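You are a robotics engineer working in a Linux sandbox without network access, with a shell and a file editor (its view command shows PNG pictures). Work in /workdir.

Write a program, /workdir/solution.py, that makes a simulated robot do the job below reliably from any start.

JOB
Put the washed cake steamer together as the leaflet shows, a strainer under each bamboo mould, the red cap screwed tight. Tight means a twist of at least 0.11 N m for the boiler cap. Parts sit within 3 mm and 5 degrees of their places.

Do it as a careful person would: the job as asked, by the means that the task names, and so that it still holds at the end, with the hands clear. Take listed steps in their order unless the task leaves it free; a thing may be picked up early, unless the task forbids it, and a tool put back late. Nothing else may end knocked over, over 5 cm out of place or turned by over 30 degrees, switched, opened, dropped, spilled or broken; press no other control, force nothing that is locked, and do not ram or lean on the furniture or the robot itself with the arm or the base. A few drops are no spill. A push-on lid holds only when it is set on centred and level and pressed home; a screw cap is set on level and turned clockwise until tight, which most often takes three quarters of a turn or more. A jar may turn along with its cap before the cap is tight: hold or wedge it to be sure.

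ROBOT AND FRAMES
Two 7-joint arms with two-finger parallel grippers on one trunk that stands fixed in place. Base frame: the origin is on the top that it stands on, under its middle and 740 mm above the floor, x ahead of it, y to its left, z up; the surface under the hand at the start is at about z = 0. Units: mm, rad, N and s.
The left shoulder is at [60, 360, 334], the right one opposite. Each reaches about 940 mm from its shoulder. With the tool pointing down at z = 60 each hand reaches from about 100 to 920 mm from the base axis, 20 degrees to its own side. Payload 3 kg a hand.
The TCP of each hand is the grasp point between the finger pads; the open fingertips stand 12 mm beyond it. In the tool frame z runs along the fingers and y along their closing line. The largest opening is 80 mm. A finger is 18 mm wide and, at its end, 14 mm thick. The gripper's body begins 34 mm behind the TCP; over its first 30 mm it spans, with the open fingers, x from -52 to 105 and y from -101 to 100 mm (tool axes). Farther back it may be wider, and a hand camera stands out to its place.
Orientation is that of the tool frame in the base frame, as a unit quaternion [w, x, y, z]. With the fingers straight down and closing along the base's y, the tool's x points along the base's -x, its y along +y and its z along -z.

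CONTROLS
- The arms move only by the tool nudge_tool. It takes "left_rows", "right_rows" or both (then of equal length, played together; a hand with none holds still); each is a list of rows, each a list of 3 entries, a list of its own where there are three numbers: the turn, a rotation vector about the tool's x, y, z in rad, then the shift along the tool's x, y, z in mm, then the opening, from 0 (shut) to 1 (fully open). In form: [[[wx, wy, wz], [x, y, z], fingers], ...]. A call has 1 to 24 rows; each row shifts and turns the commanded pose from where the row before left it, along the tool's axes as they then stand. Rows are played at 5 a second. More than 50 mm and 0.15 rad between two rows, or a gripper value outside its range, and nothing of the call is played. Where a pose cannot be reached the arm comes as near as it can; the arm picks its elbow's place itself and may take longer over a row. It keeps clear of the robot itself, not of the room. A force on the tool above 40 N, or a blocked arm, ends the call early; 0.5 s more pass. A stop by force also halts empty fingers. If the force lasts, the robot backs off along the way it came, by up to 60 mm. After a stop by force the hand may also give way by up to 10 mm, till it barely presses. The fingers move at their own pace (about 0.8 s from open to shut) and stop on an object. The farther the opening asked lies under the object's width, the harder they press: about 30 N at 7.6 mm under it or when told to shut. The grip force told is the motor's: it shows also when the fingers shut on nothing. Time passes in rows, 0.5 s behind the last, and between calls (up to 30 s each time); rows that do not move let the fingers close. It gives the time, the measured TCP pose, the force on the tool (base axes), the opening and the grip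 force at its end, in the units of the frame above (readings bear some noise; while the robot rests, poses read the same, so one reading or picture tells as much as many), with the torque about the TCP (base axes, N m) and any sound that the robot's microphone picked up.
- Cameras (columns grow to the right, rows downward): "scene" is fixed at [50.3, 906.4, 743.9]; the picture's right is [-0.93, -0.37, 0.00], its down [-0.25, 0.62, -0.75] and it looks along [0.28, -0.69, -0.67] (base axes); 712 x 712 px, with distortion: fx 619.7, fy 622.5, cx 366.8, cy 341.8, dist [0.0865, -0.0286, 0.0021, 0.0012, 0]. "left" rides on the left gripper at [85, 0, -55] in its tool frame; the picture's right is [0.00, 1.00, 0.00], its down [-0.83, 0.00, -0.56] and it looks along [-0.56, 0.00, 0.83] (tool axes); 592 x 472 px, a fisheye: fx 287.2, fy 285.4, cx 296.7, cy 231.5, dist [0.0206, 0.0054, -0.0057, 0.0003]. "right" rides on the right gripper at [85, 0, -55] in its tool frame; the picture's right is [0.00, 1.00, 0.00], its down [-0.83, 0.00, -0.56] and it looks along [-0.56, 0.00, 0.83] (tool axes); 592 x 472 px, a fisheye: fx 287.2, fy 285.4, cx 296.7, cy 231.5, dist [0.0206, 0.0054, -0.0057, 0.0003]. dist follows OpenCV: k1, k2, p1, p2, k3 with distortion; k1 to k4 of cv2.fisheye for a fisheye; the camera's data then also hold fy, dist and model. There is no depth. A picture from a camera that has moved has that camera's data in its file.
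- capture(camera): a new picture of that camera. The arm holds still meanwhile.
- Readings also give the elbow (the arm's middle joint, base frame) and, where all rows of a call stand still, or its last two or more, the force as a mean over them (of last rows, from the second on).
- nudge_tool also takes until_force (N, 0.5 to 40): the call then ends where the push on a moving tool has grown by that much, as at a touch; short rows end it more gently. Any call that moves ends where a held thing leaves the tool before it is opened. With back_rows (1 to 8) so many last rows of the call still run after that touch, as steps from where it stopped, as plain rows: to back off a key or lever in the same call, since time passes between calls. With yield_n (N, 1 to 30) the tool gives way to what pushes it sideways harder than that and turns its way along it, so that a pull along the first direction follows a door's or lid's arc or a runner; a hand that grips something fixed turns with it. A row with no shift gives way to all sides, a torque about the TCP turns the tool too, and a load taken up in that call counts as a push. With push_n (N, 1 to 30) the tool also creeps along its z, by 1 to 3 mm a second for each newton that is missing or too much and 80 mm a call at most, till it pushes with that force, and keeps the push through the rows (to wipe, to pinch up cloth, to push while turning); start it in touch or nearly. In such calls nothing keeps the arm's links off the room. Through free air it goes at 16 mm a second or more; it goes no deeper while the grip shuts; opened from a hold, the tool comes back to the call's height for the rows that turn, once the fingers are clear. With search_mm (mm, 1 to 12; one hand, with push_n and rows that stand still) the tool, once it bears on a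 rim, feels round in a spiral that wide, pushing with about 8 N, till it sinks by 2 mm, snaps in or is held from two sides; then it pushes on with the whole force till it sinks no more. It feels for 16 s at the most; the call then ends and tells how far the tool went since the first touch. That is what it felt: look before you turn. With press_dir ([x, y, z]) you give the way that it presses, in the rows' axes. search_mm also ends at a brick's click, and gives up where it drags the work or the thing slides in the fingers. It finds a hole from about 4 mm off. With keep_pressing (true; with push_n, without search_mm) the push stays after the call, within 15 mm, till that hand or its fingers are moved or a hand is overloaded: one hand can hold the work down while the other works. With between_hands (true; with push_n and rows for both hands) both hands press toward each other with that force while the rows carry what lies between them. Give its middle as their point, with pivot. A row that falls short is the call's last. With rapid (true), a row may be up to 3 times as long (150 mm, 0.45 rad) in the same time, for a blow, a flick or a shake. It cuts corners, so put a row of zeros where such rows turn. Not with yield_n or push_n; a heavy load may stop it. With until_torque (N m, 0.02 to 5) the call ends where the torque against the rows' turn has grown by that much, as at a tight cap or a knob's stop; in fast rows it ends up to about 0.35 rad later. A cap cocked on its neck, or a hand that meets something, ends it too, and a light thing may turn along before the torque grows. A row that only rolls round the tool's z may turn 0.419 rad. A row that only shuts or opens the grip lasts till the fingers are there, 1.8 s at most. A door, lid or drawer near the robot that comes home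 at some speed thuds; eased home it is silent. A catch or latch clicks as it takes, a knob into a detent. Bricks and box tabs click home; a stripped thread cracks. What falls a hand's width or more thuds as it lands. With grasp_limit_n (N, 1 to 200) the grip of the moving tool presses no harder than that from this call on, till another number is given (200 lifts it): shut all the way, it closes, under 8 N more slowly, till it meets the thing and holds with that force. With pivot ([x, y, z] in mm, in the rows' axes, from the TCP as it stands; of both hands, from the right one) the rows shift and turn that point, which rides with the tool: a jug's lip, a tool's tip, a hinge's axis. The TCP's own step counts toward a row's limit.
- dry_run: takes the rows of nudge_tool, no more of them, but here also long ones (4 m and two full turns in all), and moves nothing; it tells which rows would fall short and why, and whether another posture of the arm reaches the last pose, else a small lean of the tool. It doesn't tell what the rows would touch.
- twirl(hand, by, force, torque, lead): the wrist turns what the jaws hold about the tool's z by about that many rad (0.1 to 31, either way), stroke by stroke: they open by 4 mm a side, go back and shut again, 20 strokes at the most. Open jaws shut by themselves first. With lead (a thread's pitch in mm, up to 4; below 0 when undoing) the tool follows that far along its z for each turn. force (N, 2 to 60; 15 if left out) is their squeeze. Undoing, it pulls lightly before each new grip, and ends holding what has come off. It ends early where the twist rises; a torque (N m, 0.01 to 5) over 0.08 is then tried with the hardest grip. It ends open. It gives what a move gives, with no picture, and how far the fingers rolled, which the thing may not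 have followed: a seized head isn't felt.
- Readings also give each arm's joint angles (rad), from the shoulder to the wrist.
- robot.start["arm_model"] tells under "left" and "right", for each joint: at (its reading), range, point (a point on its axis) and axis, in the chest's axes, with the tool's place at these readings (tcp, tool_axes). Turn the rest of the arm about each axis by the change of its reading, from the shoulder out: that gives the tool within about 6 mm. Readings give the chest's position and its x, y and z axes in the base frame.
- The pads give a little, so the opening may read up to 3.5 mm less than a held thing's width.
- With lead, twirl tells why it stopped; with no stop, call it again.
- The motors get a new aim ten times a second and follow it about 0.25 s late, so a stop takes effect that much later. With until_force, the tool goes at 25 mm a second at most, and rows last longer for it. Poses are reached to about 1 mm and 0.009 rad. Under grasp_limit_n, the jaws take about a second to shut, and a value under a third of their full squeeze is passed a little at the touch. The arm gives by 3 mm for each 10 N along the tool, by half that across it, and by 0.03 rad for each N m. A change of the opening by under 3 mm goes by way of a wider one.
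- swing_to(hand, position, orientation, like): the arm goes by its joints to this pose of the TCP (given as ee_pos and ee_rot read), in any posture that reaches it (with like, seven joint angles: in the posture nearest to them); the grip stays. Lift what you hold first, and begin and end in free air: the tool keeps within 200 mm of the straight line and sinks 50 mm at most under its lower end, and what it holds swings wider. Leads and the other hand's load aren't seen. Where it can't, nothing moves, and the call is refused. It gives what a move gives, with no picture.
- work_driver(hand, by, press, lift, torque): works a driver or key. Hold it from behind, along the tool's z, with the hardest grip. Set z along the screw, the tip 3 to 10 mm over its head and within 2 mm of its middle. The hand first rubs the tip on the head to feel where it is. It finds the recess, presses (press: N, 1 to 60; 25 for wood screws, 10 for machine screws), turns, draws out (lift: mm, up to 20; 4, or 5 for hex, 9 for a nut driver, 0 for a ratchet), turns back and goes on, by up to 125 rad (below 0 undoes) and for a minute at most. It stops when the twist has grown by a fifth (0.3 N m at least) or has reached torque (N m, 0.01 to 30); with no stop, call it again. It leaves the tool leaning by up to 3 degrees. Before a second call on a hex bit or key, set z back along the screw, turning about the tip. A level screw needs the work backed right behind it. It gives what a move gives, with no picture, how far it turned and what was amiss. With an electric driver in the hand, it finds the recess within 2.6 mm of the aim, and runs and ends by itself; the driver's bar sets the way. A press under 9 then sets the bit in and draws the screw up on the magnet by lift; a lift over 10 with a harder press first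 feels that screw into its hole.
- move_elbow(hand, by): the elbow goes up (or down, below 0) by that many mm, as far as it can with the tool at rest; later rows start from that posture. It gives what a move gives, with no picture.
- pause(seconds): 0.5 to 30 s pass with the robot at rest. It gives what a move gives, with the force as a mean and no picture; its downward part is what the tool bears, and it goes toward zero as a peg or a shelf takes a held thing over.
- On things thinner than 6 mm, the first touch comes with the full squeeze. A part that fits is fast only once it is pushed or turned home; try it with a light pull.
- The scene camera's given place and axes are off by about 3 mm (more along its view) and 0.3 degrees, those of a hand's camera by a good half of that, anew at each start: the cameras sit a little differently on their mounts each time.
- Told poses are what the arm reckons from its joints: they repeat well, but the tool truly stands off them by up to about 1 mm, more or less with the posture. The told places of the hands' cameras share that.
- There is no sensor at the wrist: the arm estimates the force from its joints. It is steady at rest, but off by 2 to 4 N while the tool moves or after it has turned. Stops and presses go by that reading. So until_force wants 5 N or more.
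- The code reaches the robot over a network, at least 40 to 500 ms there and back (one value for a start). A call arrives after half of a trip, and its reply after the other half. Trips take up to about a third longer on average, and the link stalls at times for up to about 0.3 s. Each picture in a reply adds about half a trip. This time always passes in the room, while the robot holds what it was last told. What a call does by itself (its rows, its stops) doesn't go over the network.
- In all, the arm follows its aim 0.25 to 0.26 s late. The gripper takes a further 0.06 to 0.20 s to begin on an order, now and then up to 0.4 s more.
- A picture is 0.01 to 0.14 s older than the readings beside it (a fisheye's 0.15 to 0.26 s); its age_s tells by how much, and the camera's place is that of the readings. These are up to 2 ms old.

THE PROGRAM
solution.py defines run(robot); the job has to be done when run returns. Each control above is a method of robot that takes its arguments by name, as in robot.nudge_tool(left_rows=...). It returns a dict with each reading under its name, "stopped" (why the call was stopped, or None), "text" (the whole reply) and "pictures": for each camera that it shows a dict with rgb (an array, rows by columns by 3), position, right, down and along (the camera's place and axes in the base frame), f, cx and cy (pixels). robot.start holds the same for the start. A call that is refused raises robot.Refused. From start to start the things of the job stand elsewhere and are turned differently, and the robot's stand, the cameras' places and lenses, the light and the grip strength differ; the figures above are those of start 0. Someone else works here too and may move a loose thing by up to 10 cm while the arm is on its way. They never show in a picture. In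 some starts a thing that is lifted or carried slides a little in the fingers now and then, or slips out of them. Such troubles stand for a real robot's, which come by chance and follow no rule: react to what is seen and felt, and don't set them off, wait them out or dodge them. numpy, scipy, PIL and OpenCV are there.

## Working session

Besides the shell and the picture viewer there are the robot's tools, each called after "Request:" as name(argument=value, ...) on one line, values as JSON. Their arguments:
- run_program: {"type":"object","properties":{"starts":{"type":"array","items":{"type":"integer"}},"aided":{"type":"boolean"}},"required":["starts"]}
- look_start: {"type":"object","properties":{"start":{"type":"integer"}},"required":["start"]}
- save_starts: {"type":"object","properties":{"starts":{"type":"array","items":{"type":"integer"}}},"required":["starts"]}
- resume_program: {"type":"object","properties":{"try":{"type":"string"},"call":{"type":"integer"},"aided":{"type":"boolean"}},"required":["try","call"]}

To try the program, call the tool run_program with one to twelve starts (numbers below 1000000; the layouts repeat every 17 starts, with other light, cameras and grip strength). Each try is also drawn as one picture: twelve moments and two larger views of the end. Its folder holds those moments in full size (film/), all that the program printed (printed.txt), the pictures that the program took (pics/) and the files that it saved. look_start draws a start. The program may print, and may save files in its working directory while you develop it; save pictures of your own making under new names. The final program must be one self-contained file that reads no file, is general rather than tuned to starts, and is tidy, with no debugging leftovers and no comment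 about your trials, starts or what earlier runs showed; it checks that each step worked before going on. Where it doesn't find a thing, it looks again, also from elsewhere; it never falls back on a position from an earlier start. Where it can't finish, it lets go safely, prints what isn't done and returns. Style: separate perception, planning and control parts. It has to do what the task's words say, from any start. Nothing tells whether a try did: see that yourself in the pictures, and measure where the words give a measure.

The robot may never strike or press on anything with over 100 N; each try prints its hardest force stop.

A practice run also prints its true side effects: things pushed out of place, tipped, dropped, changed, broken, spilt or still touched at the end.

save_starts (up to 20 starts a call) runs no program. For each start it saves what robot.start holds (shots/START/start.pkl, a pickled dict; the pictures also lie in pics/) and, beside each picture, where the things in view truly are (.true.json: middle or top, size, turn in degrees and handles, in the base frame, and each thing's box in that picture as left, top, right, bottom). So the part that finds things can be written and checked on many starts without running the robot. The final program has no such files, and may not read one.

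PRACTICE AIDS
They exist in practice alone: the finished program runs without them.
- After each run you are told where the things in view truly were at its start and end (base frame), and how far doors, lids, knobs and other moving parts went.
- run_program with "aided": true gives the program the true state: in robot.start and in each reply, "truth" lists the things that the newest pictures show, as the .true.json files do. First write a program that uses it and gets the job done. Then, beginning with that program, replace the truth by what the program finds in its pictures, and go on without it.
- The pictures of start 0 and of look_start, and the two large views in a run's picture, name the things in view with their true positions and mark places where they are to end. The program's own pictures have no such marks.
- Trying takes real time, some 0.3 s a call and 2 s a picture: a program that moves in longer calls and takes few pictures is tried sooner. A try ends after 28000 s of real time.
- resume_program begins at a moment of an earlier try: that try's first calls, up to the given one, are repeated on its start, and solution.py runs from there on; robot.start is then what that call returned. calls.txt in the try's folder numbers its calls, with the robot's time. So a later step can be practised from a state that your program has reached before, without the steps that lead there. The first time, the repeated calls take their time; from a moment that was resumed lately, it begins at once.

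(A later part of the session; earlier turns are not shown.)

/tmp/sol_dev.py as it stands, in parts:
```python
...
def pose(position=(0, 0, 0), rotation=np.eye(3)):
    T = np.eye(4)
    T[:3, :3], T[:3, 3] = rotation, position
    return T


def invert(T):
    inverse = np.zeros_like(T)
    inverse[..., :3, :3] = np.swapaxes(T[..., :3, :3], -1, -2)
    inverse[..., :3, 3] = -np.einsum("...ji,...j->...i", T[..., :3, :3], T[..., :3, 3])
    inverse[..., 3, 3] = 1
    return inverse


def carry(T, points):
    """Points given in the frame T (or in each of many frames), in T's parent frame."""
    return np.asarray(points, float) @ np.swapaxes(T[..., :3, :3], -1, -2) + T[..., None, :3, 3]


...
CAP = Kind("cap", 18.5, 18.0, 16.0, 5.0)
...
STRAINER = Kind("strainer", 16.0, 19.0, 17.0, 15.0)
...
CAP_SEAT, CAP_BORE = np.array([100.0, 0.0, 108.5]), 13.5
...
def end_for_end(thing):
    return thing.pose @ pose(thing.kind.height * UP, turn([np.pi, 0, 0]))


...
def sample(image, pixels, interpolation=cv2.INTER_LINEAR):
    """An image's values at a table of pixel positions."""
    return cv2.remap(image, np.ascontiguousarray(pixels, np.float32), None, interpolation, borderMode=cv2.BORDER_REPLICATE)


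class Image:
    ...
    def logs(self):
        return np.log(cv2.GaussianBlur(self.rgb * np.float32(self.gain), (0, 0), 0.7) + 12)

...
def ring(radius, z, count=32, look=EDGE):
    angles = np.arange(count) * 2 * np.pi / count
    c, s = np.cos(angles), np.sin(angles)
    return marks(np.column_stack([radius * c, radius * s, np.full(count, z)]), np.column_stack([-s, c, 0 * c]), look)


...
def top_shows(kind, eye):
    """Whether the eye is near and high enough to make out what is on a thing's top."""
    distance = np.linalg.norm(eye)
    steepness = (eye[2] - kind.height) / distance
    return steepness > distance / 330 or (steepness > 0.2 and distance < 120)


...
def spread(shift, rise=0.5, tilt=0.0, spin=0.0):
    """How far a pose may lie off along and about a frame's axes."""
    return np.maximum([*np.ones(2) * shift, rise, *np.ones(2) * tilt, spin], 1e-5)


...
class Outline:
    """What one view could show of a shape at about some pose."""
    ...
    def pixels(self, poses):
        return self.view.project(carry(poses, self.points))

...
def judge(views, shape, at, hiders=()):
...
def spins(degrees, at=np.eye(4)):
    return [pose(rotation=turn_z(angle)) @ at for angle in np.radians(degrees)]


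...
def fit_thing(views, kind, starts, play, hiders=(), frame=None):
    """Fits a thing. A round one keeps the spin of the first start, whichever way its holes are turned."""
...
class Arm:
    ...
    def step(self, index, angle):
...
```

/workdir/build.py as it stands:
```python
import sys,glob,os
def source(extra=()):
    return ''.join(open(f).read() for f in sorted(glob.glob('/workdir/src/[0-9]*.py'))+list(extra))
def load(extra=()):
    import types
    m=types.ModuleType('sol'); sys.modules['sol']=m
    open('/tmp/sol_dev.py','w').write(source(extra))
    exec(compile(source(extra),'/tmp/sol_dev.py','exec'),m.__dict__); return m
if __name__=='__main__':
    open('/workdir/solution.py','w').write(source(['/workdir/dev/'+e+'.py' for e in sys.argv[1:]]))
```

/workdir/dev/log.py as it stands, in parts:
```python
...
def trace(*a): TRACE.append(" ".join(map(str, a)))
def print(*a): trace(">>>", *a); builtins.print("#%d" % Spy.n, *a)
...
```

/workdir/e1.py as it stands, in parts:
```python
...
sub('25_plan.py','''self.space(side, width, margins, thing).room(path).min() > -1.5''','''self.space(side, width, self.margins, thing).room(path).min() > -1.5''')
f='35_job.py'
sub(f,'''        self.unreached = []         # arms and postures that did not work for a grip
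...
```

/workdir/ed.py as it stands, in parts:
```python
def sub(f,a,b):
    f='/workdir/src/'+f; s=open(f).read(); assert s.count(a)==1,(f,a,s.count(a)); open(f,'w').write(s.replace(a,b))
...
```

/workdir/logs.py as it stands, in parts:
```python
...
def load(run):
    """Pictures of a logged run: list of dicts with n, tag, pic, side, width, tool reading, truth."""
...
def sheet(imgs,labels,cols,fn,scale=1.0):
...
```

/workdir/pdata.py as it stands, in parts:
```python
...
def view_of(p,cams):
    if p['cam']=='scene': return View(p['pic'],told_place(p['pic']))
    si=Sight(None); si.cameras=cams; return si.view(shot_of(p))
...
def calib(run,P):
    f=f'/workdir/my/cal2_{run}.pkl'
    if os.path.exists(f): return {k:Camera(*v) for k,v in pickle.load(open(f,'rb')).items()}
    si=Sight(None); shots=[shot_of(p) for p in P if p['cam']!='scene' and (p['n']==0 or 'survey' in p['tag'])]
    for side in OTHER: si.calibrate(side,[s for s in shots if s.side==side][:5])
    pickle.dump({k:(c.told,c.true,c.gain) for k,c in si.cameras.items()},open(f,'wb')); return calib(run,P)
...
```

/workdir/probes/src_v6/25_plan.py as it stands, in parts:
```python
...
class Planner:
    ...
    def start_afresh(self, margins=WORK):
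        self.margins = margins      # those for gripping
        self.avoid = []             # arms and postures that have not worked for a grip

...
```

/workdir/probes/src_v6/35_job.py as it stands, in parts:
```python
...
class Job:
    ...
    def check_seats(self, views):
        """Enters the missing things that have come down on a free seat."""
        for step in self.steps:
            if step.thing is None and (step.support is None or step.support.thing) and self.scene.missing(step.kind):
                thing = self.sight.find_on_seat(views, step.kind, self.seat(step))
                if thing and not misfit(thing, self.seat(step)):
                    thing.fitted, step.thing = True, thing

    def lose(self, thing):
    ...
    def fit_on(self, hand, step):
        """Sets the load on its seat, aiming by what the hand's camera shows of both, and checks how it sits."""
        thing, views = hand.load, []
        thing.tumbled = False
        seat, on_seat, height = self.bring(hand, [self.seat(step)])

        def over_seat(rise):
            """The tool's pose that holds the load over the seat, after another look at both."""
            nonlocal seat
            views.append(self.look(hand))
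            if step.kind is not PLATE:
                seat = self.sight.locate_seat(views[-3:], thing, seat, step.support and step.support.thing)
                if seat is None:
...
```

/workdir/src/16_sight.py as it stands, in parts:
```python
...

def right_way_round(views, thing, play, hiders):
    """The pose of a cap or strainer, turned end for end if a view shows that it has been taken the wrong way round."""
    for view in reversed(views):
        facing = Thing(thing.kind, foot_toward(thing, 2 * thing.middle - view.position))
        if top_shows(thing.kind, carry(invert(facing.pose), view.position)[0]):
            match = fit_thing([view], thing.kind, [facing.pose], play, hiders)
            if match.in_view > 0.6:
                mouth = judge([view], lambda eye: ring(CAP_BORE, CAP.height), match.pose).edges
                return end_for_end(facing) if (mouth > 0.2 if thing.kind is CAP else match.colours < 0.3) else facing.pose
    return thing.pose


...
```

View /workdir/my/a.png

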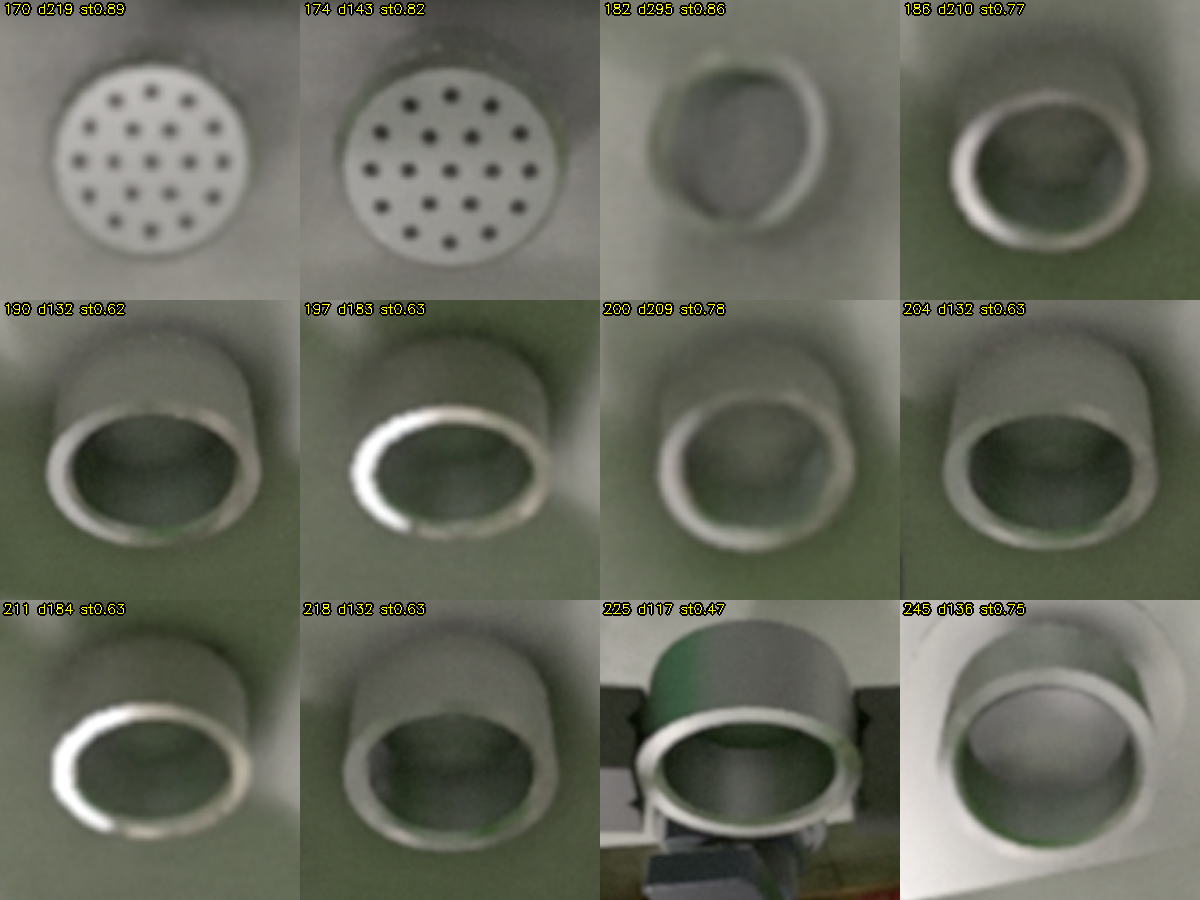

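```bash
cd /workdir && export OMP_NUM_THREADS=1 OPENBLAS_NUM_THREADS=1 && cat > q10.py <<'E'
from pdata import *
import re
def feats(v,at,play=spread(2.2,0.8,0.02)):
    e=carry(invert(at),v.position)[0]
    if not top_shows(STRAINER,e): return None
    m=fit_thing([v],STRAINER,[at],play)
    if m.in_view<0.6 or m.edges<0.3: return None
    cs=np.array([judge([v],strainer_shape,m.pose@s).colours for s in spins(range(0,60,5))])
    mouth=judge([v],lambda eye: ring(12.7,19),m.pose).edges
    d=np.linalg.norm(e)
    return d,(e[2]-19)/d,m.edges,m.colours,cs.max(),np.ptp(cs),mouth
up=[];dn=[]
rng=np.random.default_rng(0)
for d in sorted(glob.glob('runs/01[78]*')+glob.glob('runs/02[12]*')):
    run=d[5:]; st,P=logs.load(run); byn={p['n']:p for p in P if p['cam']!='scene'}; cams=calib(run,P); n=0; seen=set()
    for l in open(d+'/trace.txt'):
        m=re.match(r'  #(\d+) ',l)
        if m: n=int(m[1])
        m=re.match(r' +(locate|strangers|right_way_round) strainer \[(.*?)\] lean ([\d.]+).* v([\d.]+) s([\d.]+)',l)
        if m and n in byn and float(m[5])>0.5 and float(m[4])>0.8 and float(m[3])<10:
            at=np.array(m[2].split(),float)
            inv=run=='022_start98' and n>181 and (np.hypot(*(at[:2]-(99,-107)))<10 or np.hypot(*(at[:2]-(295,-82)))<8)
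            key=(n,tuple(np.round(at/20)))
            if key in seen or (not inv and m[1]=='locate' and rng.random()>0.3): continue
            seen.add(key)
            f=feats(view_of(byn[n],cams),pose(at))
            if f: (dn if inv else up).append((int(run[:3]),int(run.split('start')[1]),n,*f))
up=np.array(up);dn=np.array(dn); np.savez('my/updn.npz',up=up,dn=dn)
print(len(up)); print(dn)
for k,name in enumerate('d st e c cmax ptp mouth'.split()): print(name,np.percentile(up[:,3+k],[0,1,5,50,95,99,100]))
print(up[np.argsort(up[:,8])[:15]]); print(up[np.argsort(-up[:,9])[:10]])
E
time python3 q10.py
```

```text
91
[[ 22.    98.   186.   208.71   0.77   0.8    0.44   0.44   0.08   0.89]
 [ 22.    98.   190.   130.37   0.61   0.8    0.1    0.1    0.1    0.37]
 [ 22.    98.   197.   182.1    0.63   0.72   0.5    0.52   0.04   0.88]
 [ 22.    98.   200.   208.11   0.77   0.8    0.34   0.34   0.04   0.79]
 [ 22.    98.   204.   131.58   0.62   0.72   0.24   0.24   0.1    0.61]
 [ 22.    98.   211.   182.24   0.63   0.71   0.55   0.55   0.02   0.92]
 [ 22.    98.   214.   208.26   0.77   0.79   0.37   0.37   0.07   0.79]
 [ 22.    98.   218.   131.65   0.63   0.69   0.33   0.35   0.22   0.74]
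 [ 22.    98.   245.   135.91   0.75   0.84   0.05   0.05   0.07   0.7 ]
 [ 22.    98.   250.   148.14   0.7    0.84   0.34   0.34   0.07   0.93]
 [ 22.    98.   254.   132.03   0.63   0.86   0.25   0.25   0.08   0.91]
 [ 22.    98.   281.   132.35   0.76   0.85   0.08   0.09   0.13   0.71]]
d [120.34 120.65 125.24 146.19 221.68 276.41 278.51]
st [0.41 0.46 0.6  0.78 0.9  0.91 0.93]
e [0.49 0.49 0.56 0.73 0.89 0.95 0.96]
c [0.67 0.72 0.79 0.89 0.92 0.92 0.93]
cmax [0.65 0.71 0.79 0.88 0.92 0.92 0.92]
ptp [0.82 0.85 1.   1.33 1.47 1.5  1.52]
mouth [0.25 0.26 0.29 0.54 0.78 0.84 0.84]
[[ 21.    93.   183.   278.51   0.9    0.72   0.79   0.78   0.82   0.45]
 [ 22.   101.   169.   276.17   0.91   0.49   0.73   0.72   0.85   0.45]
 [ 18.    90.    29.   269.35   0.93   0.87   0.67   0.65   0.94   0.62]
 [ 18.    86.   183.   199.29   0.72   0.75   0.84   0.85   0.97   0.7 ]
 [ 17.    81.   173.   145.64   0.47   0.73   0.76   0.76   0.98   0.63]
 [ 22.    99.   183.   222.62   0.71   0.79   0.78   0.78   1.02   0.61]
 [ 21.    92.   171.   202.9    0.79   0.52   0.83   0.83   1.04   0.51]
 [ 22.    98.   170.   218.59   0.89   0.76   0.81   0.81   1.05   0.74]
 [ 18.    85.    98.   120.34   0.41   0.64   0.86   0.85   1.08   0.5 ]
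 [ 18.    88.   145.   198.2    0.8    0.65   0.83   0.83   1.08   0.57]
 [ 17.    81.   195.   220.75   0.9    0.83   0.84   0.84   1.1    0.73]
 [ 18.    90.   156.   227.54   0.88   0.88   0.82   0.82   1.11   0.71]
 [ 18.    87.   154.   202.25   0.78   0.82   0.8    0.8    1.12   0.78]
 [ 21.    93.   144.   219.07   0.72   0.82   0.83   0.83   1.13   0.78]
 [ 17.    78.   122.   220.15   0.89   0.88   0.84   0.83   1.14   0.68]]
[[ 17.    79.   144.   195.85   0.81   0.89   0.86   0.86   1.21   0.84]
 [ 17.    78.    91.   211.7    0.8    0.81   0.87   0.86   1.28   0.84]
 [ 18.    82.   146.   213.3    0.91   0.86   0.88   0.88   1.22   0.81]
 [ 17.    79.    95.   216.87   0.88   0.8    0.85   0.85   1.17   0.79]
 [ 18.    87.   154.   202.25   0.78   0.82   0.8    0.8    1.12   0.78]
 [ 21.    93.   144.   219.07   0.72   0.82   0.83   0.83   1.13   0.78]
 [ 21.    95.   139.   176.69   0.88   0.95   0.92   0.92   1.39   0.77]
 [ 18.    89.   196.   188.46   0.85   0.88   0.86   0.85   1.17   0.74]
 [ 22.    98.   170.   218.59   0.89   0.76   0.81   0.81   1.05   0.74]
 [ 22.    99.   128.   162.37   0.88   0.95   0.89   0.89   1.37   0.74]]
real	1m9.546s
user	1m7.667s
sys	0m1.033s
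```

```bash
cd /workdir && export OMP_NUM_THREADS=1 OPENBLAS_NUM_THREADS=1 && cat > q11.py <<'E'
from pdata import *
import re
def feats(v,at,play=spread(2.2,0.8,0.02)):
    e=carry(invert(at),v.position)[0]
    if not top_shows(CAP,e): return None
    m=fit_thing([v],CAP,[at],play)
    if m.in_view<0.6 or m.edges<0.3: return None
    mouth=judge([v],lambda eye: ring(CAP_BORE,CAP.height),m.pose).edges
    d=np.linalg.norm(e)
    return d,(e[2]-19)/d,m.edges,m.colours,mouth
rows=[];ims=[];lab=[]
for d in sorted(glob.glob('runs/01[678]*')+glob.glob('runs/02[12]*')):
    run=d[5:]; st,P=logs.load(run); byn={p['n']:p for p in P if p['cam']!='scene'}; cams=calib(run,P); n=0; seen=set()
    for l in open(d+'/trace.txt'):
        m=re.match(r'  #(\d+) ',l)
        if m: n=int(m[1])
        m=re.match(r' +(locate|right_way_round) cap \[(.*?)\] lean ([\d.]+).* v([\d.]+) s([\d.]+)',l)
        if m and n in byn and float(m[5])>0.4 and float(m[4])>0.6 and (float(m[3])<10 or float(m[3])>170) and n not in seen:
            at=np.array(m[2].split(),float)-[0,0,18*(float(m[3])>170)]; seen.add(n)
            v=view_of(byn[n],cams); f=feats(v,pose(at))
            if f:
                rows.append((int(run[:3]),int(run.split('start')[1]),n,float(m[3]),*f))
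                if f[-1]>0.1:
                    px=Outline(v,cap_shape,pose(at),()).pixels(pose(at)); c=px.mean(0); h=np.abs(px-c).max()+8
                    g=np.stack(np.meshgrid(np.arange(150),np.arange(150)),-1)*(2*h/150)+c-h
                    ims.append(sample((255*(v.rgb/255)**0.7).astype(np.uint8),g,cv2.INTER_CUBIC)); lab.append(f"{run[9:]} {n} {f[-1]:.2f}")
rows=np.array(rows); print(len(rows),np.percentile(rows[:,-1],[0,5,50,80,90,95,100])); print(rows[np.argsort(-rows[:,-1])[:30]])
logs.sheet(ims[:32],lab,8,'my/a.png')
E
time python3 q11.py
```

```text
288 [-0.1  -0.04  0.01  0.4   0.57  0.65  0.84]
[[ 16.    77.    45.     2.9  198.68   0.82   0.66   0.66   0.84]
 [ 16.    70.    47.   177.9  220.34   0.91   0.9    0.94   0.79]
 [ 16.    70.    61.     3.6  198.68   0.81   0.73   0.71   0.79]
 [ 16.    71.    63.     0.6  230.27   0.89   0.9    0.94   0.76]
 [ 16.    71.    65.     0.6  196.65   0.8    0.84   0.73   0.74]
 [ 16.    71.   228.     1.1  136.29   0.76   0.76   0.87   0.72]
 [ 16.    76.    53.     6.4  192.41   0.79   0.77   0.84   0.71]
 [ 16.    77.   252.     1.7  135.43   0.76   0.85   0.7    0.71]
 [ 16.    70.   153.     1.3  156.68   0.71   0.71   0.68   0.68]
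 [ 16.    77.    77.     1.1  138.04   0.76   0.71   0.91   0.68]
 [ 16.    70.   105.     0.9  157.08   0.72   0.75   0.66   0.68]
 [ 16.    70.   135.     1.5  156.65   0.73   0.75   0.75   0.67]
 [ 16.    70.   151.     1.3  161.61   0.72   0.71   0.76   0.66]
 [ 16.    70.   107.     0.9  156.99   0.72   0.76   0.64   0.66]
 [ 16.    70.   103.     0.8  154.67   0.71   0.75   0.68   0.65]
 [ 16.    71.   261.     0.7  138.42   0.76   0.74   0.9    0.65]
 [ 16.    71.   195.     0.1  136.06   0.74   0.74   0.89   0.65]
 [ 16.    70.   137.     1.5  157.82   0.72   0.73   0.8    0.64]
 [ 16.    71.   129.     1.4  136.22   0.76   0.77   0.9    0.64]
 [ 16.    71.    96.     1.1  136.3    0.76   0.76   0.89   0.63]
 [ 16.    70.   155.     1.3  156.51   0.72   0.69   0.69   0.63]
 [ 16.    71.   230.     1.   145.4    0.67   0.75   0.9    0.62]
 [ 16.    77.   219.     1.6  136.01   0.75   0.77   0.86   0.6 ]
 [ 16.    76.   216.     1.   132.81   0.75   0.76   0.79   0.59]
 [ 16.    77.   148.     1.7  143.61   0.67   0.77   0.92   0.59]
 [ 16.    70.   121.     0.8  157.64   0.72   0.74   0.87   0.58]
 [ 16.    71.   197.     0.1  146.24   0.67   0.74   0.9    0.58]
 [ 16.    76.   183.     1.7  135.54   0.76   0.78   0.76   0.58]
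 [ 16.    76.   150.     0.3  132.3    0.74   0.74   0.74   0.57]
 [ 16.    71.   162.     2.4  136.29   0.75   0.76   0.9    0.57]]
real	0m59.198s
user	0m57.881s
sys	0m1.085s
```

View /workdir/my/a.png

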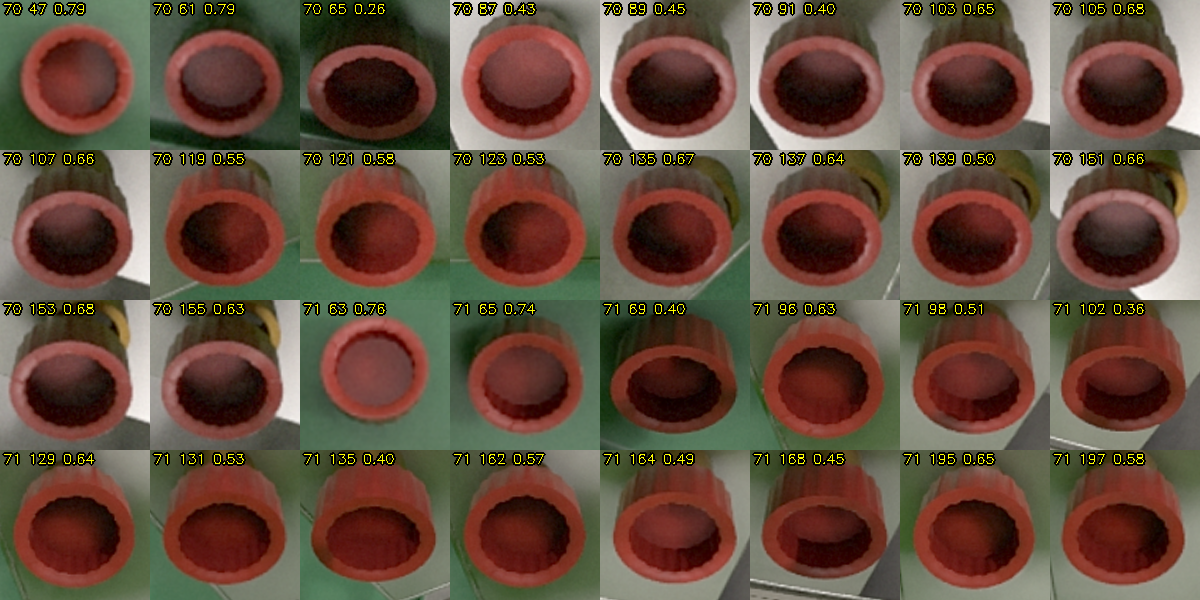

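```bash
cd /workdir && export OMP_NUM_THREADS=1 OPENBLAS_NUM_THREADS=1 && cp -r src probes/src_v7 && cat > e2.py <<'E'
from ed import *
sub('16_sight.py','''def right_way_round(views, thing, play, hiders):''','''def shows_mouth(view, kind, at):
    """Whether a cap or strainer has its open end where its top is taken to be: there is a bore, or there are no holes."""
    if kind is CAP:
        return judge([view], lambda eye: ring(CAP_BORE, CAP.height), at).edges > 0.2
    return np.ptp([judge([view], strainer_shape, at @ spin).colours for spin in spins(range(0, 60, 5))]) < 0.45


def right_way_round(views, thing, play, hiders):''')
sub('16_sight.py','''                mouth = judge([view], lambda eye: ring(CAP_BORE, CAP.height), match.pose).edges
                return end_for_end(facing) if (mouth > 0.2 if thing.kind is CAP else match.colours < 0.3) else facing.pose
''','''                return end_for_end(facing) if shows_mouth(view, thing.kind, match.pose) else facing.pose
''')
sub('35_job.py','''        thing.tumbled = False
''','')
sub('35_job.py','''        thing.fitted, step.thing = True, thing
        self.planner.start_afresh()''','''        thing.fitted, thing.tumbled, step.thing = True, False, thing
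        self.planner.start_afresh()''')
E
python3 e2.py && sed -i 's/^rows=np.array(rows);.*/rows=np.array(rows); r=rows[rows[:,0]>16]; print(len(r),r[np.argsort(-r[:,-1])[:5]]); r=rows[(rows[:,0]==16)\&(rows[:,-1]<0.4)]; print(r[np.argsort(-r[:,-1])[:15]])/' q11.py && python3 q11.py; cat src/25_plan.py
```

```text
189 [[ 21.    91.    22.     0.1  216.11   0.71   0.8    0.93   0.13]
 [ 22.    97.    72.     0.6  197.91   0.83   0.81   0.95   0.13]
 [ 17.    78.    24.     0.3  122.62   0.43   0.62   0.22   0.12]
 [ 21.    94.    31.     0.2  127.18   0.6    0.8    0.96   0.12]
 [ 17.    83.    24.     0.1  146.38   0.52   0.76   0.85   0.08]]
[[ 16.    71.   135.     1.2  132.46   0.6    0.78   0.95   0.4 ]
 [ 16.    76.   185.     1.6  143.75   0.67   0.64   0.88   0.4 ]
 [ 16.    76.   156.     0.3  129.84   0.61   0.63   0.91   0.39]
 [ 16.    77.   192.     0.   129.76   0.61   0.71   0.86   0.38]
 [ 16.    76.   119.     2.   142.82   0.66   0.62   0.89   0.37]
 [ 16.    77.    49.     3.   130.74   0.63   0.55   0.83   0.37]
 [ 16.    71.   102.     1.   132.15   0.6    0.72   0.89   0.36]
 [ 16.    77.   188.     0.1  144.91   0.68   0.73   0.88   0.36]
 [ 16.    76.   123.     1.9  128.19   0.6    0.66   0.88   0.34]
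 [ 16.    76.    90.     1.6  128.21   0.59   0.66   0.93   0.33]
 [ 16.    76.   189.     1.6  128.68   0.6    0.66   0.86   0.29]
 [ 16.    70.    65.     3.5  130.62   0.64   0.6    0.67   0.26]
 [ 16.    73.    47.   179.6  112.67   0.3    0.72   0.82   0.23]
 [ 16.    76.    57.     6.3  128.8    0.59   0.69   0.87   0.16]
 [ 16.    71.    23.     0.4  127.27   0.67   0.81   0.95   0.06]]


# ======================================================================================
# Planning: free space and ways through it
# ======================================================================================

ROOM_BEHIND = 400.0     # the cameras do not look there, so the arms go no farther back


def solids_in(scene, without=None):
    """Everything that the arms must not touch. Till the table has been surveyed, all that could stand on it."""
    walls = [*scene.walls, wall_at(-AHEAD, ROOM_BEHIND)]
    solids = scene.fixtures() + [Solid(wall, (500, 2000), -1000, 2000, (500, 0)) for wall in walls]
    solids.append(Solid(pose(), (300, 40), 0, 2000, (-420, 0)))       # no arm passes behind the stand
    if not scene.surveyed:
        return solids + [Solid(pose(), (330, 900), 0, 125, (470, 0)), Solid(pose(), (130, 900), 0, 275, (700, 0))]
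    for tray, side in itertools.product(scene.trays, (-1, 1)):
        solids += [Solid(tray, (3, TRAY_HALF[1]), 0, TRAY_RIM, (side * (TRAY_HALF[0] - 3), 0)),
                   Solid(tray, (TRAY_HALF[0], 3), 0, TRAY_RIM, (0, side * (TRAY_HALF[1] - 3)))]
    return solids + scene.boiler_solids() + scene.thing_solids(without)


def load_balls(kind, grasp):
    """Balls that cover a held thing, in the tool frame; grasp is the tool's pose in the thing's frame."""
    if kind is PLATE:
        centres, radius = list(itertools.product(np.linspace(-88, 88, 7), np.linspace(-69, 69, 6), [12])), 19
    else:
        count = int(np.ceil(kind.height / 25))
        centres, radius = [(0, 0, (k + 0.5) * kind.height / count) for k in range(count)], kind.radius + 2
    return np.column_stack([carry(invert(grasp), centres), np.full(len(centres), radius)])


def bulk(arm, q):
    """Balls that cover a whole arm, in the base frame."""
    frames = arm.frames(q)
    hand = np.array([(0, -62, -62, 56), (0, 62, -62, 56), (0, 0, -62, 58), (85, 0, -68, 35), (0, -35, -5, 35),
                     (0, 35, -5, 35)], float)
    return np.vstack([np.column_stack([arm.ball_centres(frames), arm.radii]),
                      np.column_stack([carry(frames[8], hand[:, :3]), hand[:, 3]])])


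@dataclass(frozen=True)
class Margins:
    arm: float       # what the links, the gripper's body and the fingers or the load keep from things
    body: float
    finger: float
    floor: float     # the height that they all keep
    robot: float     # what they keep from the robot beyond what its own control demands


TRAVEL = Margins(18, 20, 18, 85, 11)
HOVER = Margins(16, 14, 12, 0, 0)
WORK = Margins(14, 4.5, 2, -20, 0)
CRAMPED = Margins(9, 2, 0.3, -20, 0)        # for a thing that cannot be gripped otherwise
SEATING = Margins(14, 4.5, -15, -20, 0)     # over a seat the fingers are free by design, and close to its face


class Space:
    """The room that one arm has, with its fingers at some width and perhaps a load, among solids and the other arm.

    A room of zero means that the margins are just kept. The load also stays out of the solids in no_load_in.
    """

    AMPLE = 25.0
    OWN_GAP, OTHER_GAP = 21.0, 36.0                                   # the control halts an arm at these gaps
    FOOT = ((104, 0, 165), ((95, 80), 0, 125, (-95, 0)))              # and at these solids round each arm's foot

    def __init__(self, arm, solids, other, width, margins, load=None, no_load_in=()):
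        self.arm, self.solids, self.other, self.margins, self.no_load_in = arm, solids, other, margins, no_load_in
        self.feet = [Solid(pose(arm.shoulder * [1, side, 0]), *part) for side in (1, -1) for part in self.FOOT]
        hand = hand_balls(width)
        self.tool_balls = hand if load is None else np.vstack([hand, load])
        self.body, self.hand, self.load = slice(len(hand) - FINGER_BALLS), slice(len(hand)), slice(len(hand), None)
        self.tool_reach = self.tool_balls[:, 3] + margins.finger
        self.tool_reach[self.body] += margins.body - margins.finger

    def room_among(self, centres, reach, solids):
        """Least free distance between each set of balls and some solids."""
        points, reaches = centres.reshape(-1, 3), np.tile(reach, len(centres))
        room = np.full(len(points), self.AMPLE)
        watch = reach.max() + self.AMPLE
        low, high = points.min(0) - watch, points.max(0) + watch
        for solid in solids:
            if (solid.centre + solid.extent > low).all() and (solid.centre - solid.extent < high).all():
                near = np.flatnonzero(np.abs(points[:, 2] - solid.centre[2]) < solid.extent[2] + watch)
                near = near[(np.abs(points[near, :2] - solid.centre[:2]) < solid.extent[:2] + watch).all(1)]
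                room[near] = np.minimum(room[near], solid.distance(points[near]) - reaches[near])
        return room.reshape(len(centres), -1).min(1)

    def room_from_other_arm(self, centres, radii):
        points, reach = centres.reshape(-1, 3), radii + self.OTHER_GAP + self.margins.robot
        watch = self.other[:, 3:] + reach.max() + self.AMPLE
        near = self.other[((self.other[:, :3] + watch > points.min(0)) & (self.other[:, :3] - watch < points.max(0))).all(1)]
        if not len(near):
            return self.AMPLE
        return ((cdist(points, near[:, :3]) - near[:, 3]).min(1).reshape(len(centres), -1) - reach).min(1)

    def room_of_tool(self, poses):
        centres, radii = carry(poses, self.tool_balls[:, :3]), self.tool_balls[:, 3]
        room = np.minimum(self.room_among(centres, self.tool_reach, self.solids), self.room_from_other_arm(centres, radii))
        room = np.minimum(room, self.room_among(centres[:, self.hand], radii[self.hand] + self.margins.robot, self.feet))
        room = np.minimum(room, (centres[:, self.body, 2] - self.tool_reach[self.body]).min(1) - TRAY_FLOOR)
        if self.no_load_in:
            room = np.minimum(room, self.room_among(centres[:, self.load], self.tool_reach[self.load], self.no_load_in))
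        return np.minimum(room, (centres[..., 2] - radii).min(1) - self.margins.floor)

    def room_of_arm(self, frames):
        """The room of the links, and that between the far end of the arm and its own near end."""
        arm, margins = self.arm, self.margins
        centres = arm.ball_centres(frames)
        moving, radii = centres[:, arm.link > 1], arm.radii[arm.link > 1]
        room = np.minimum(self.room_among(moving, radii + margins.arm, self.solids), self.room_from_other_arm(moving, radii))
        room = np.minimum(room, self.room_among(moving, radii + margins.robot, self.feet))
        room = np.minimum(room, (moving[..., 2] - radii).min(1) - max(margins.floor, TRAY_RIM + margins.arm))
        tool = self.tool_balls[::2]
        for balls, radii, near_end in ((carry(frames[:, 8], tool[:, :3]), tool[:, 3], (arm.link > 0) & (arm.link <= 4)),
                                       (centres[:, arm.link >= 5], arm.radii[arm.link >= 5], arm.link <= 2)):
            own = centres[:, near_end]
            squares = ((balls ** 2).sum(-1)[:, :, None] + (own ** 2).sum(-1)[:, None]
                       - 2 * balls @ np.swapaxes(own, 1, 2))
            gaps = np.sqrt(np.maximum(squares, 0)) - radii[:, None] - arm.radii[near_end]
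            room = np.minimum(room, gaps.min((1, 2)) - self.OWN_GAP - margins.robot)
        return room

    def room(self, q):
        frames = self.arm.frames(q)
        return np.minimum(self.room_of_tool(frames[:, 8]), self.room_of_arm(frames))


JOINT_WEIGHT = np.array([1.0, 1.0, 0.8, 0.8, 0.5, 0.5, 0.25])


def effort(a, b):
    return np.linalg.norm((a - b) * JOINT_WEIGHT, axis=-1)


def joint_line(a, b):
    return a + np.linspace(0, 1, int(effort(a, b) / 0.02) + 3)[:, None] * (b - a)


def swings_along(arm, a, b):
    """Cuts a joint move into pieces in which the tool keeps near the straight line, as swing_to wants it."""
    tools = arm.tool_pose(joint_line(a, b))
    straight = np.array([tools[0], *between(tools[0], tools[-1], len(tools) - 1)])
    tilts, strays = np.linalg.norm((tools - straight)[:, :3, 2:], axis=1).max(0)
    sinks = straight[:, 2, 3].min() - tools[:, 2, 3].min()
    if strays < 130 and tilts < 0.25 and sinks < 25:
        return [b]
    return swings_along(arm, a, (a + b) / 2) + swings_along(arm, (a + b) / 2, b)


def find_way(space, start, goal, rng, upright=None, most_lean=np.pi):
    """Postures to swing through from start to goal, by a lazily checked road map; None if there is no way.

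    upright is the load's axis in the tool frame, which may lean by most_lean at the most.
    """
    arm = space.arm
    end_rooms = np.minimum(space.room(np.array([start, goal])), 0) - 1

    def free(q):
        needed = np.minimum(0, np.minimum(end_rooms[0] + 100 * effort(q, start), end_rooms[1] + 100 * effort(q, goal)))
        level = True if upright is None else arm.tool_pose(q)[:, 2, :3] @ upright > np.cos(most_lean)
        return (space.room(q) >= needed) & level

    def raised(q):
        return arm.track(q, [shifted(arm.tool_pose(q), rise * UP) for rise in (40, 80, 130, 190, 260)])[0]

    def levelled(q):
        if upright is None:
            return q
        tools = arm.tool_pose(q)
        tools[:, :3, :3] = turn(np.cross(tools[:, :3, :3] @ upright, UP)) @ tools[:, :3, :3]
        return arm.track(q, [tools])[0][:, 0]

    anchors = np.vstack([start, goal, raised(start), raised(goal)])
    for spread in (0.0, 0.2, 0.3, 0.3, 0.45, 0.6, 0.8, 1.2):
        ends = anchors[rng.integers(len(anchors), size=(2, 160))]
        fresh = ends[0] + rng.random((160, 1)) * (ends[1] - ends[0]) + rng.normal(0, spread, (160, 7))
        fresh = np.clip(levelled(np.clip(fresh, arm.low, arm.high)), arm.low + 0.1, arm.high - 0.1)
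        nodes = np.vstack([anchors, fresh[free(fresh)][:40 if spread else 0]])
        cost = effort(nodes[:, None], nodes[None]) + 0.3
        cost[2:][arm.slack(nodes[2:]) < 0.03] = np.inf
        known = {}
        for _ in range(200):
            length, before = dijkstra(cost, indices=0, return_predecessors=True)
            if not np.isfinite(length[1]):
                break
            route = [1]
            while route[0] != 0:
                route.insert(0, before[route[0]])
            for i, j in zip(route, route[1:]):
                if (i, j) not in known:
                    line = joint_line(nodes[i], nodes[j])
                    known[i, j] = free(line[2::6]).all() and free(line).all()
                if not known[i, j]:
                    cost[i, j] = cost[j, i] = np.inf
                    break
            else:
                return [q for i, j in zip(route, route[1:]) for q in swings_along(arm, nodes[i], nodes[j])]
    return None


# ======================================================================================
# Planning: grasps
# ======================================================================================

FINGER_GAP = 6.5
JOINT_SLACK = 0.07
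YAWS = np.radians(np.arange(0, 360, 7.5))


def is_endwise(grasp):
    """Whether the fingers shut on a thing's ends."""
    return abs(grasp[2, 1]) > 0.7


def span(kind, grasp):
    return kind.height if is_endwise(grasp) else 2 * kind.radius


def opening_for(kind, grasp=pose()):
    return min(span(kind, grasp) + (4 if kind is PLATE else 2) * FINGER_GAP, FULL_OPENING)


def awkwardness(arm, q):
    """A cost for postures near joint limits, with a low or flung-out elbow or a twisted shoulder."""
    return (0.12 / np.maximum(arm.slack(q), 0.02) + 0.15 * np.abs(q[..., 2]) + 0.1 * np.abs(q[..., 4])
            + 0.6 * np.maximum(np.abs(q[..., 1]) - 0.9, 0) + 0.5 * np.maximum(np.abs(q[..., 0]) - 1.7, 0))


def tightness(room):
    return 10 / (np.maximum(room, 0) + 2.5)


@dataclass
class Approach:
    """A way to work: swing to the posture at the first pose, go across to the second and straight down to the third."""
    side: str
    posture: np.ndarray
    poses: np.ndarray
    cost: float
    choice: int                     # the number of its target
    grip: "Grip" = None


def first_free(space, poses, directions, distances):
    """Each pose shifted along its direction by the least of the distances that frees the tool; nan if none does."""
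    freed = np.full_like(poses, np.nan)
    for distance in distances:
        waiting = np.flatnonzero(np.isnan(freed[:, 0, 0]) & np.isfinite(poses[:, 0, 0]))
        if len(waiting):
            tried = shifted(poses, distance * directions)[waiting]
            free = space.room_of_tool(tried) > 1
            freed[waiting[free]] = tried[free]
    return freed


def away_from_posts(arm, poses):
    """The level shifts that bring tool poses to an easy distance from the stand and the arms' feet."""
    posts, easy = np.array([arm.shoulder, arm.shoulder * [1, -1, 1], np.zeros(3)]), np.array([235.0, 235.0, 170.0])
    outward = (poses[:, None, :3, 3] - posts) * [1, 1, 0]
    return (unit(outward) * np.maximum(easy - np.linalg.norm(outward, axis=2), 0)[..., None]).sum(1)


def ways_in(hover, travel, targets, aside, seating):
    """The three poses of the approaches to tool poses, and the numbers of the targets that they belong to.

    Beside a post the last leg may slant, in the plane between the fingers. The first pose lies away from the posts,
    and by aside away from the camera's side.
    """
    ahead = unit(np.cross(targets[:, :3, 1], -UP) * [1, 1, 0])
    outward = (away_from_posts(hover.arm, targets) * ahead).sum(1)
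    slanting = np.flatnonzero((np.abs(outward) > 35) & (not seating))
    slants = UP + np.sign(outward[slanting, None]) * ahead[slanting]
    for rise in (10, 22, 36) if len(slanting) else ():
        slants[hover.room_of_tool(shifted(targets[slanting], rise * np.nan_to_num(slants))) < -10] = np.nan
    slanting, slants = slanting[np.isfinite(slants[:, 0])], slants[np.isfinite(slants[:, 0])]
    number = np.append(np.arange(len(targets)), slanting)
    above = first_free(hover, targets[number], np.vstack([np.tile(UP, (len(targets), 1)), slants]),
                       (60 if seating else 45) + np.array([0, 20, 45, 70, 100, 140]))
    first = shifted(above, away_from_posts(hover.arm, above) - aside * ahead[number])
    first = first_free(travel, first, UP, (0, 20, 40, 60, 85, 120))
    found = np.isfinite(first[:, 0, 0])
    return np.stack([first, above, targets[number]], 1)[found], number[found]


def approaches(work, hover, travel, targets, aside=0.0):
    """The best approaches to each of some tool poses."""
    if not len(targets):
        return []
    arm, tool_room = work.arm, work.room_of_tool(targets)
    choice = np.flatnonzero(tool_room > 0)
    corners, number = ways_in(hover, travel, targets[choice], aside, work.margins is SEATING)
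    choice = choice[number]
    if not len(choice):
        return []
    number, q = arm.postures(corners[:, 2], 48)
    number, q = number[arm.slack(q) > JOINT_SLACK], q[arm.slack(q) > JOINT_SLACK]
    if not len(q):
        return []
    room = np.minimum(tool_room[choice[number]], work.room_of_arm(arm.frames(q)))
    order = np.argsort(awkwardness(arm, q) + tightness(room))
    order = order[room[order] > 0]
    if not len(order):
        return []
    best = np.concatenate([order[number[order] == index][:16:3] for index in np.unique(number)])
    choice, corners, q, room = choice[number[best]], corners[number[best]], q[best], room[best]
    steps = [corners[:, k] + share * (corners[:, k - 1] - corners[:, k]) for k in (2, 1) for share in (0.25, 0.5, 0.75, 1)]
    path, short = arm.track(q, steps)
    room = np.minimum(room, work.room(path[:, :4].reshape(-1, 7)).reshape(len(q), -1).min(1))
    path = np.concatenate([q[:, None], path], 1)
    bustle = np.abs(np.diff(path, axis=1)).sum(1).max(1)
    good = np.flatnonzero((room > 0) & (short < 1) & (arm.slack(path).min(1) > JOINT_SLACK) & (bustle < 1.5))
    for space, index in ((travel, 8), (hover, 7), (hover, 6), (hover, 5)):
        good = good[space.room(path[good, index]) > 0] if len(good) else good
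    slant = np.linalg.norm(unit(corners[:, 1, :3, 3] - corners[:, 2, :3, 3])[:, :2], axis=1)
    cost = tightness(room) + awkwardness(arm, path).max(1) + bustle + 0.4 * slant
    return [Approach(arm.side, path[k, -1], corners[k], cost[k], choice[k]) for k in good]


@dataclass
class Grip:
    grasp: np.ndarray       # the tool's pose in the frame of the thing that it holds
    tools: np.ndarray       # the tool's poses in that frame from which the fingers may shut on it
    stance: np.ndarray      # the thing's pose over its seat when it is let go
    cost: float


def spun(grasp, angles):
    """A pose turned about its parent's z by each of the angles."""
    return np.array([pose(rotation=turn_z(angle)) for angle in angles]) @ grasp


def upright_grips(kind):
    """Leaning, off-centre and shallow grips are second best."""
    if kind is PLATE:
        styles = itertools.product((0, 10, -10, 20, 30), [0], [0])
    else:
        styles = itertools.product((0, 8, -8, 16, -16, -23, -29, 24, 32, 39, 46, 51), (0, -5, 5), (0, 4, 7))
    for pitch, ahead, higher in styles:
        grasp = pose([ahead, 0, kind.grip + higher], downward(0, np.radians(pitch)))
        cost = max(0.035 * pitch, -0.05 * pitch) + 0.14 * abs(ahead) + 0.04 * higher ** 2
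        yield Grip(grasp, spun(grasp, YAWS), pose(), cost)


def fallen_grips(thing):
    """Grips that turn a fallen thing by about a quarter, as the hand leans one way to take it and the other to let go.

    As a last choice a lying thing is only carried to where there is room for that, by its sides or by its ends.
    The fingers may meet a lying thing askew.
    """
    kind, lying = thing.kind, thing.quarters == 1
    spin = pose(rotation=turn_z(heading(invert(thing.pose) @ settled(thing, 0)) * lying))
    level = (spin @ invert(tipped(kind, thing.quarters * np.pi / 2)))[:3, :3]       # the ground's axes in its frame
    least = 80 if kind is MOULD else 58 if lying else 75
    pitches = (-48, -42, -29, -23, -16, -8, 0, 24, 32, 39, 46, 51, 61, 69)
    styles = [(first, np.pi * (second > first), abs(first - second), (kind.grip if lying else -1) * UP)
              for first, second in itertools.permutations(pitches, 2) if least <= abs(first - second) < 90]
    if lying:
        pitches, middle = (0, -16, -29, 16, 32, 46), kind.height / 2 * UP
        points = [middle, middle - 18 * UP, middle + 18 * UP] if kind is MOULD else [middle]
        styles += itertools.product(pitches, (0, np.pi), [0], points)
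        styles += itertools.product(pitches, (np.pi / 2, -np.pi / 2), [0], [middle + (kind.radius - 7) * level[:, 2]])
    for pitch, yaw, angle, point in styles:
        grasp, pivot = pose(point, level @ downward(yaw, np.radians(pitch))), pose(point, level)
        stance = tipped(kind, thing.quarters * np.pi / 2 - np.radians(angle)) @ invert(spin)
        cost = 0.06 * (90 - angle) + 0.02 * abs(pitch) + 3 * is_endwise(grasp)
        yield Grip(grasp, pivot @ spun(invert(pivot) @ grasp, [0] if lying else YAWS), stance, cost)
        if lying and opening_for(kind, grasp) < FULL_OPENING:
            yield Grip(grasp, pivot @ spun(invert(pivot) @ grasp, (-0.3, -0.15, 0.15, 0.3)), stance, cost + 2)


def turns_on_seat(kind, stance):
    """The angles by which a thing may be turned on its seat. One that stays lying points about along the seat's x."""
    if kind is PLATE:
        return np.array([0, np.pi])
    return YAWS[np.abs(wrap(YAWS)) < 0.6] if abs(stance[2, 2]) < 0.01 else YAWS


class Planner:
    """Chooses arms, grasps and ways in the scene as it is known."""

    def __init__(self, scene, arms):
        self.scene, self.arms = scene, arms
        self.rng = np.random.default_rng(0)
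        self.rest = {side: self.resting_posture(arm) for side, arm in arms.items()}
        self.start_afresh()

    def start_afresh(self, margins=WORK):
        self.margins = margins      # those for gripping
        self.avoid = []             # arms and postures that have not worked for a grip

    @staticmethod
    def resting_posture(arm):
        """Upright over the arm's own foot, where it is least in the other one's way."""
        _, postures = arm.postures(pose(arm.shoulder + [320, 0, 266], downward(0, 0.5))[None], 200)
        return postures[np.argmin(np.abs(postures[:, [0, 2]]).sum(1))]

    def space(self, side, width, margins, thing=None, grasp=None, other_posture=None):
        """The space of one arm beside the other at rest. A thing with a grasp is carried; one without is worked on."""
        other = self.arms[OTHER[side]]
        other_bulk = bulk(other, self.rest[other.side] if other_posture is None else other_posture)
        load = None if grasp is None else load_balls(thing.kind, grasp)
        no_load_in = []
        if load is not None and thing.kind is CAP:
            no_load_in = [Solid(self.scene.boiler, (95, BOILER_HALF[1] - 5), 0, 2000, (-45, 0))]
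        return Space(self.arms[side], solids_in(self.scene, thing), other_bulk, width, margins, load, no_load_in)

    def spaces(self, side, margins, thing, grasp):
        """The spaces for the three legs of an approach to where a thing is gripped or set down."""
        width = opening_for(thing.kind, grasp)
        return (self.space(side, width, margins, thing), self.space(side, width, HOVER, thing, grasp),
                self.space(side, width, TRAVEL, thing, grasp))

    def places(self, side, thing, grasp, seat, angles, stance):
        """Approaches that bring a thing, held by that grasp, to a stance on its seat, turned by any of the angles."""
        aside = 0 if thing.kind is PLATE else 25 + 45 * max(grasp[2, 0], 0)
        return approaches(*self.spaces(side, SEATING, thing, grasp), seat @ spun(stance @ grasp, angles), aside)

    def pick(self, thing, seat, postures):
        """The best approach to grip a thing such that the same arm can then set it on the seat; None if none."""
        best, best_cost = None, np.inf
        work = cache(lambda side, width: self.space(side, width, self.margins, thing))
        grips = sorted(fallen_grips(thing) if thing.quarters else upright_grips(thing.kind), key=lambda grip: grip.cost)
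        least_rest = 0.9        # what any approach costs besides its grip and its tightness
        for grip, side in itertools.product(grips, self.arms):
            if grip.cost + tightness(Space.AMPLE) + least_rest > best_cost:
                break
            targets = thing.pose @ grip.tools
            room = work(side, opening_for(thing.kind, grip.grasp)).room_of_tool(targets)
            worth = np.flatnonzero((room > 0) & (grip.cost + tightness(room) + least_rest < best_cost))
            picks = approaches(*self.spaces(side, self.margins, thing, grip.grasp), targets[worth])
            picks = [way for way in picks if grip.cost + way.cost < best_cost
                     and not any(side == s and effort(way.posture, q) < 0.4 for s, q in self.avoid)]
            angles = YAWS if thing.kind is PLATE else turns_on_seat(thing.kind, grip.stance)[::2]
            places = picks and self.places(side, thing, grip.grasp, seat, angles, grip.stance)
            if not places:
                continue
            starts, ends = (np.array([way.posture for way in ways]) for ways in (picks, places))
            onward = 0.2 * effort(starts[:, None], ends[None]) + 0.4 * np.array([way.cost for way in places])
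            if thing.kind is PLATE:
                mismatch = YAWS[[worth[way.choice] for way in picks], None] - YAWS[[way.choice for way in places]]
                onward[np.abs(wrap(mismatch, np.pi)) > 0.01] = np.inf
            cost = grip.cost + np.array([way.cost for way in picks]) + 0.12 * effort(starts, postures[side])
            cost += onward.min(1) - 0.4
            if cost.min() < best_cost:
                best, best_cost = replace(picks[cost.argmin()], grip=grip), cost.min()
                if thing.quarters == 2:
                    best.grip = replace(grip, stance=grip.stance @ grip.grasp @ invert(grip.tools[worth[best.choice]]))
        return best

    def place(self, side, thing, grasp, seat, posture, stance):
        """Approaches that set a held thing on its seat, the best first."""
        ways = self.places(side, thing, grasp, seat, turns_on_seat(thing.kind, stance), stance)
        return sorted(ways, key=lambda way: way.cost + 0.3 * effort(way.posture, posture))

    def hindrance(self, thing, seat, postures):
        """A loose neighbour without which the thing could be gripped, or None."""
        everything = self.scene.things
        distance = {other: np.linalg.norm(other.pose[:2, 3] - thing.pose[:2, 3]) for other in everything
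                    if other is not thing and not other.fitted and other.kind is not PLATE}
        try:
            for other in sorted(distance, key=distance.get)[:3]:
                self.scene.things = [each for each in everything if each is not other]
                if distance[other] < 250 and self.pick(thing, seat, postures):
                    return other
        finally:
            self.scene.things = everything
        return None

    def free_spots(self, thing, away_from=None):
        """Some places where a small thing can stand with room all round, in easy reach; with x where a hand can lean best."""
        x, y = np.meshgrid(np.arange(250, 480, 10.0), np.arange(-520, 521, 10.0))
        points = np.column_stack([x.ravel(), y.ravel(), np.full(x.size, 10.0)])
        room = np.full(len(points), 110.0)
        for solid in solids_in(self.scene, thing):
            room = np.minimum(room, solid.distance(points) * (2.2 if solid.half[-1] < TRAY_RIM else 1))
        if away_from is not None:
            room = np.minimum(room, 0.5 * np.linalg.norm(points[:, :2] - away_from.pose[:2, 3], axis=1))
        on_tray = np.array([self.scene.ground(point) for point in points]) > 0
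        worth = room + 30 * on_tray - 0.15 * np.abs(points[:, 0] - 390) - 0.05 * np.abs(points[:, 1] - thing.pose[1, 3])
        for _ in range(4):
            best = worth.argmax()
            x, y, _ = points[best]
            worth[np.linalg.norm(points - points[best], axis=1) < 90] = -np.inf
            if room[best] > thing.kind.height / 2 + 15:
                spots = shifted(spun(pose(), YAWS[::2]), [x, y, self.scene.ground(points[best])])
                space = self.space("left" if y > 0 else "right", FULL_OPENING, HOVER, thing)
                yield spots[sum(space.room_of_tool(spots @ pose(40 * UP, downward(0, pitch))) for pitch in (0.8, 0.4, -0.4)).argmax()]

    def screwing(self, cap, postures):
        """The best approach to the cap from straight above."""
        grasp = pose([0, 0, CAP.grip], downward(0))
        targets = shifted(spun(grasp, YAWS), cap.pose[:3, 3])
        ways = [way for side in self.arms for way in approaches(*self.spaces(side, SEATING, cap, grasp), targets)]
        return min(ways, default=None, key=lambda way: way.cost + 0.3 * effort(way.posture, postures[way.side]))

    def lookouts(self, point, height, postures, sides=("left", "right"), yaws=YAWS[::4]):
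        """Arms and postures that hold a camera over a point, looking down; the best first."""
        found = []
        for side in sides:
            arm, space = self.arms[side], self.space(side, 80, TRAVEL)
            tools = np.array([pose(np.append(point[:2], height), downward(yaw, pitch)) @ pose(-HAND_CAMERA)
                              for yaw in yaws for pitch in (0.6, 0.3)])
            number, q = arm.postures(tools, 48)
            if len(q):
                room = space.room(q)
                cost = (awkwardness(arm, q) + tightness(room) + 0.3 * effort(q, postures[side]) + 0.7 * (number % 2)
                        + np.where((room > 0) & (arm.slack(q) > 0.08), 0, np.inf))
                found += [(cost[k], side, q[k]) for k in np.argsort(cost)[:20:5] if np.isfinite(cost[k])]
        return [(side, q) for _, side, q in sorted(found, key=lambda entry: entry[0])]

    def can_follow(self, side, posture, poses, width, thing):
        """Whether the arm gets straight through these poses with nearly all of its margins left."""
        arm = self.arms[side]
        corners = [arm.tool_pose(posture), *poses]
        path, short = arm.track(posture, [step for a, b in zip(corners, corners[1:]) for step in between(a, b, 5)])
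        return short < 1.5 and self.space(side, width, self.margins, thing).room(path).min() > -1.5
```

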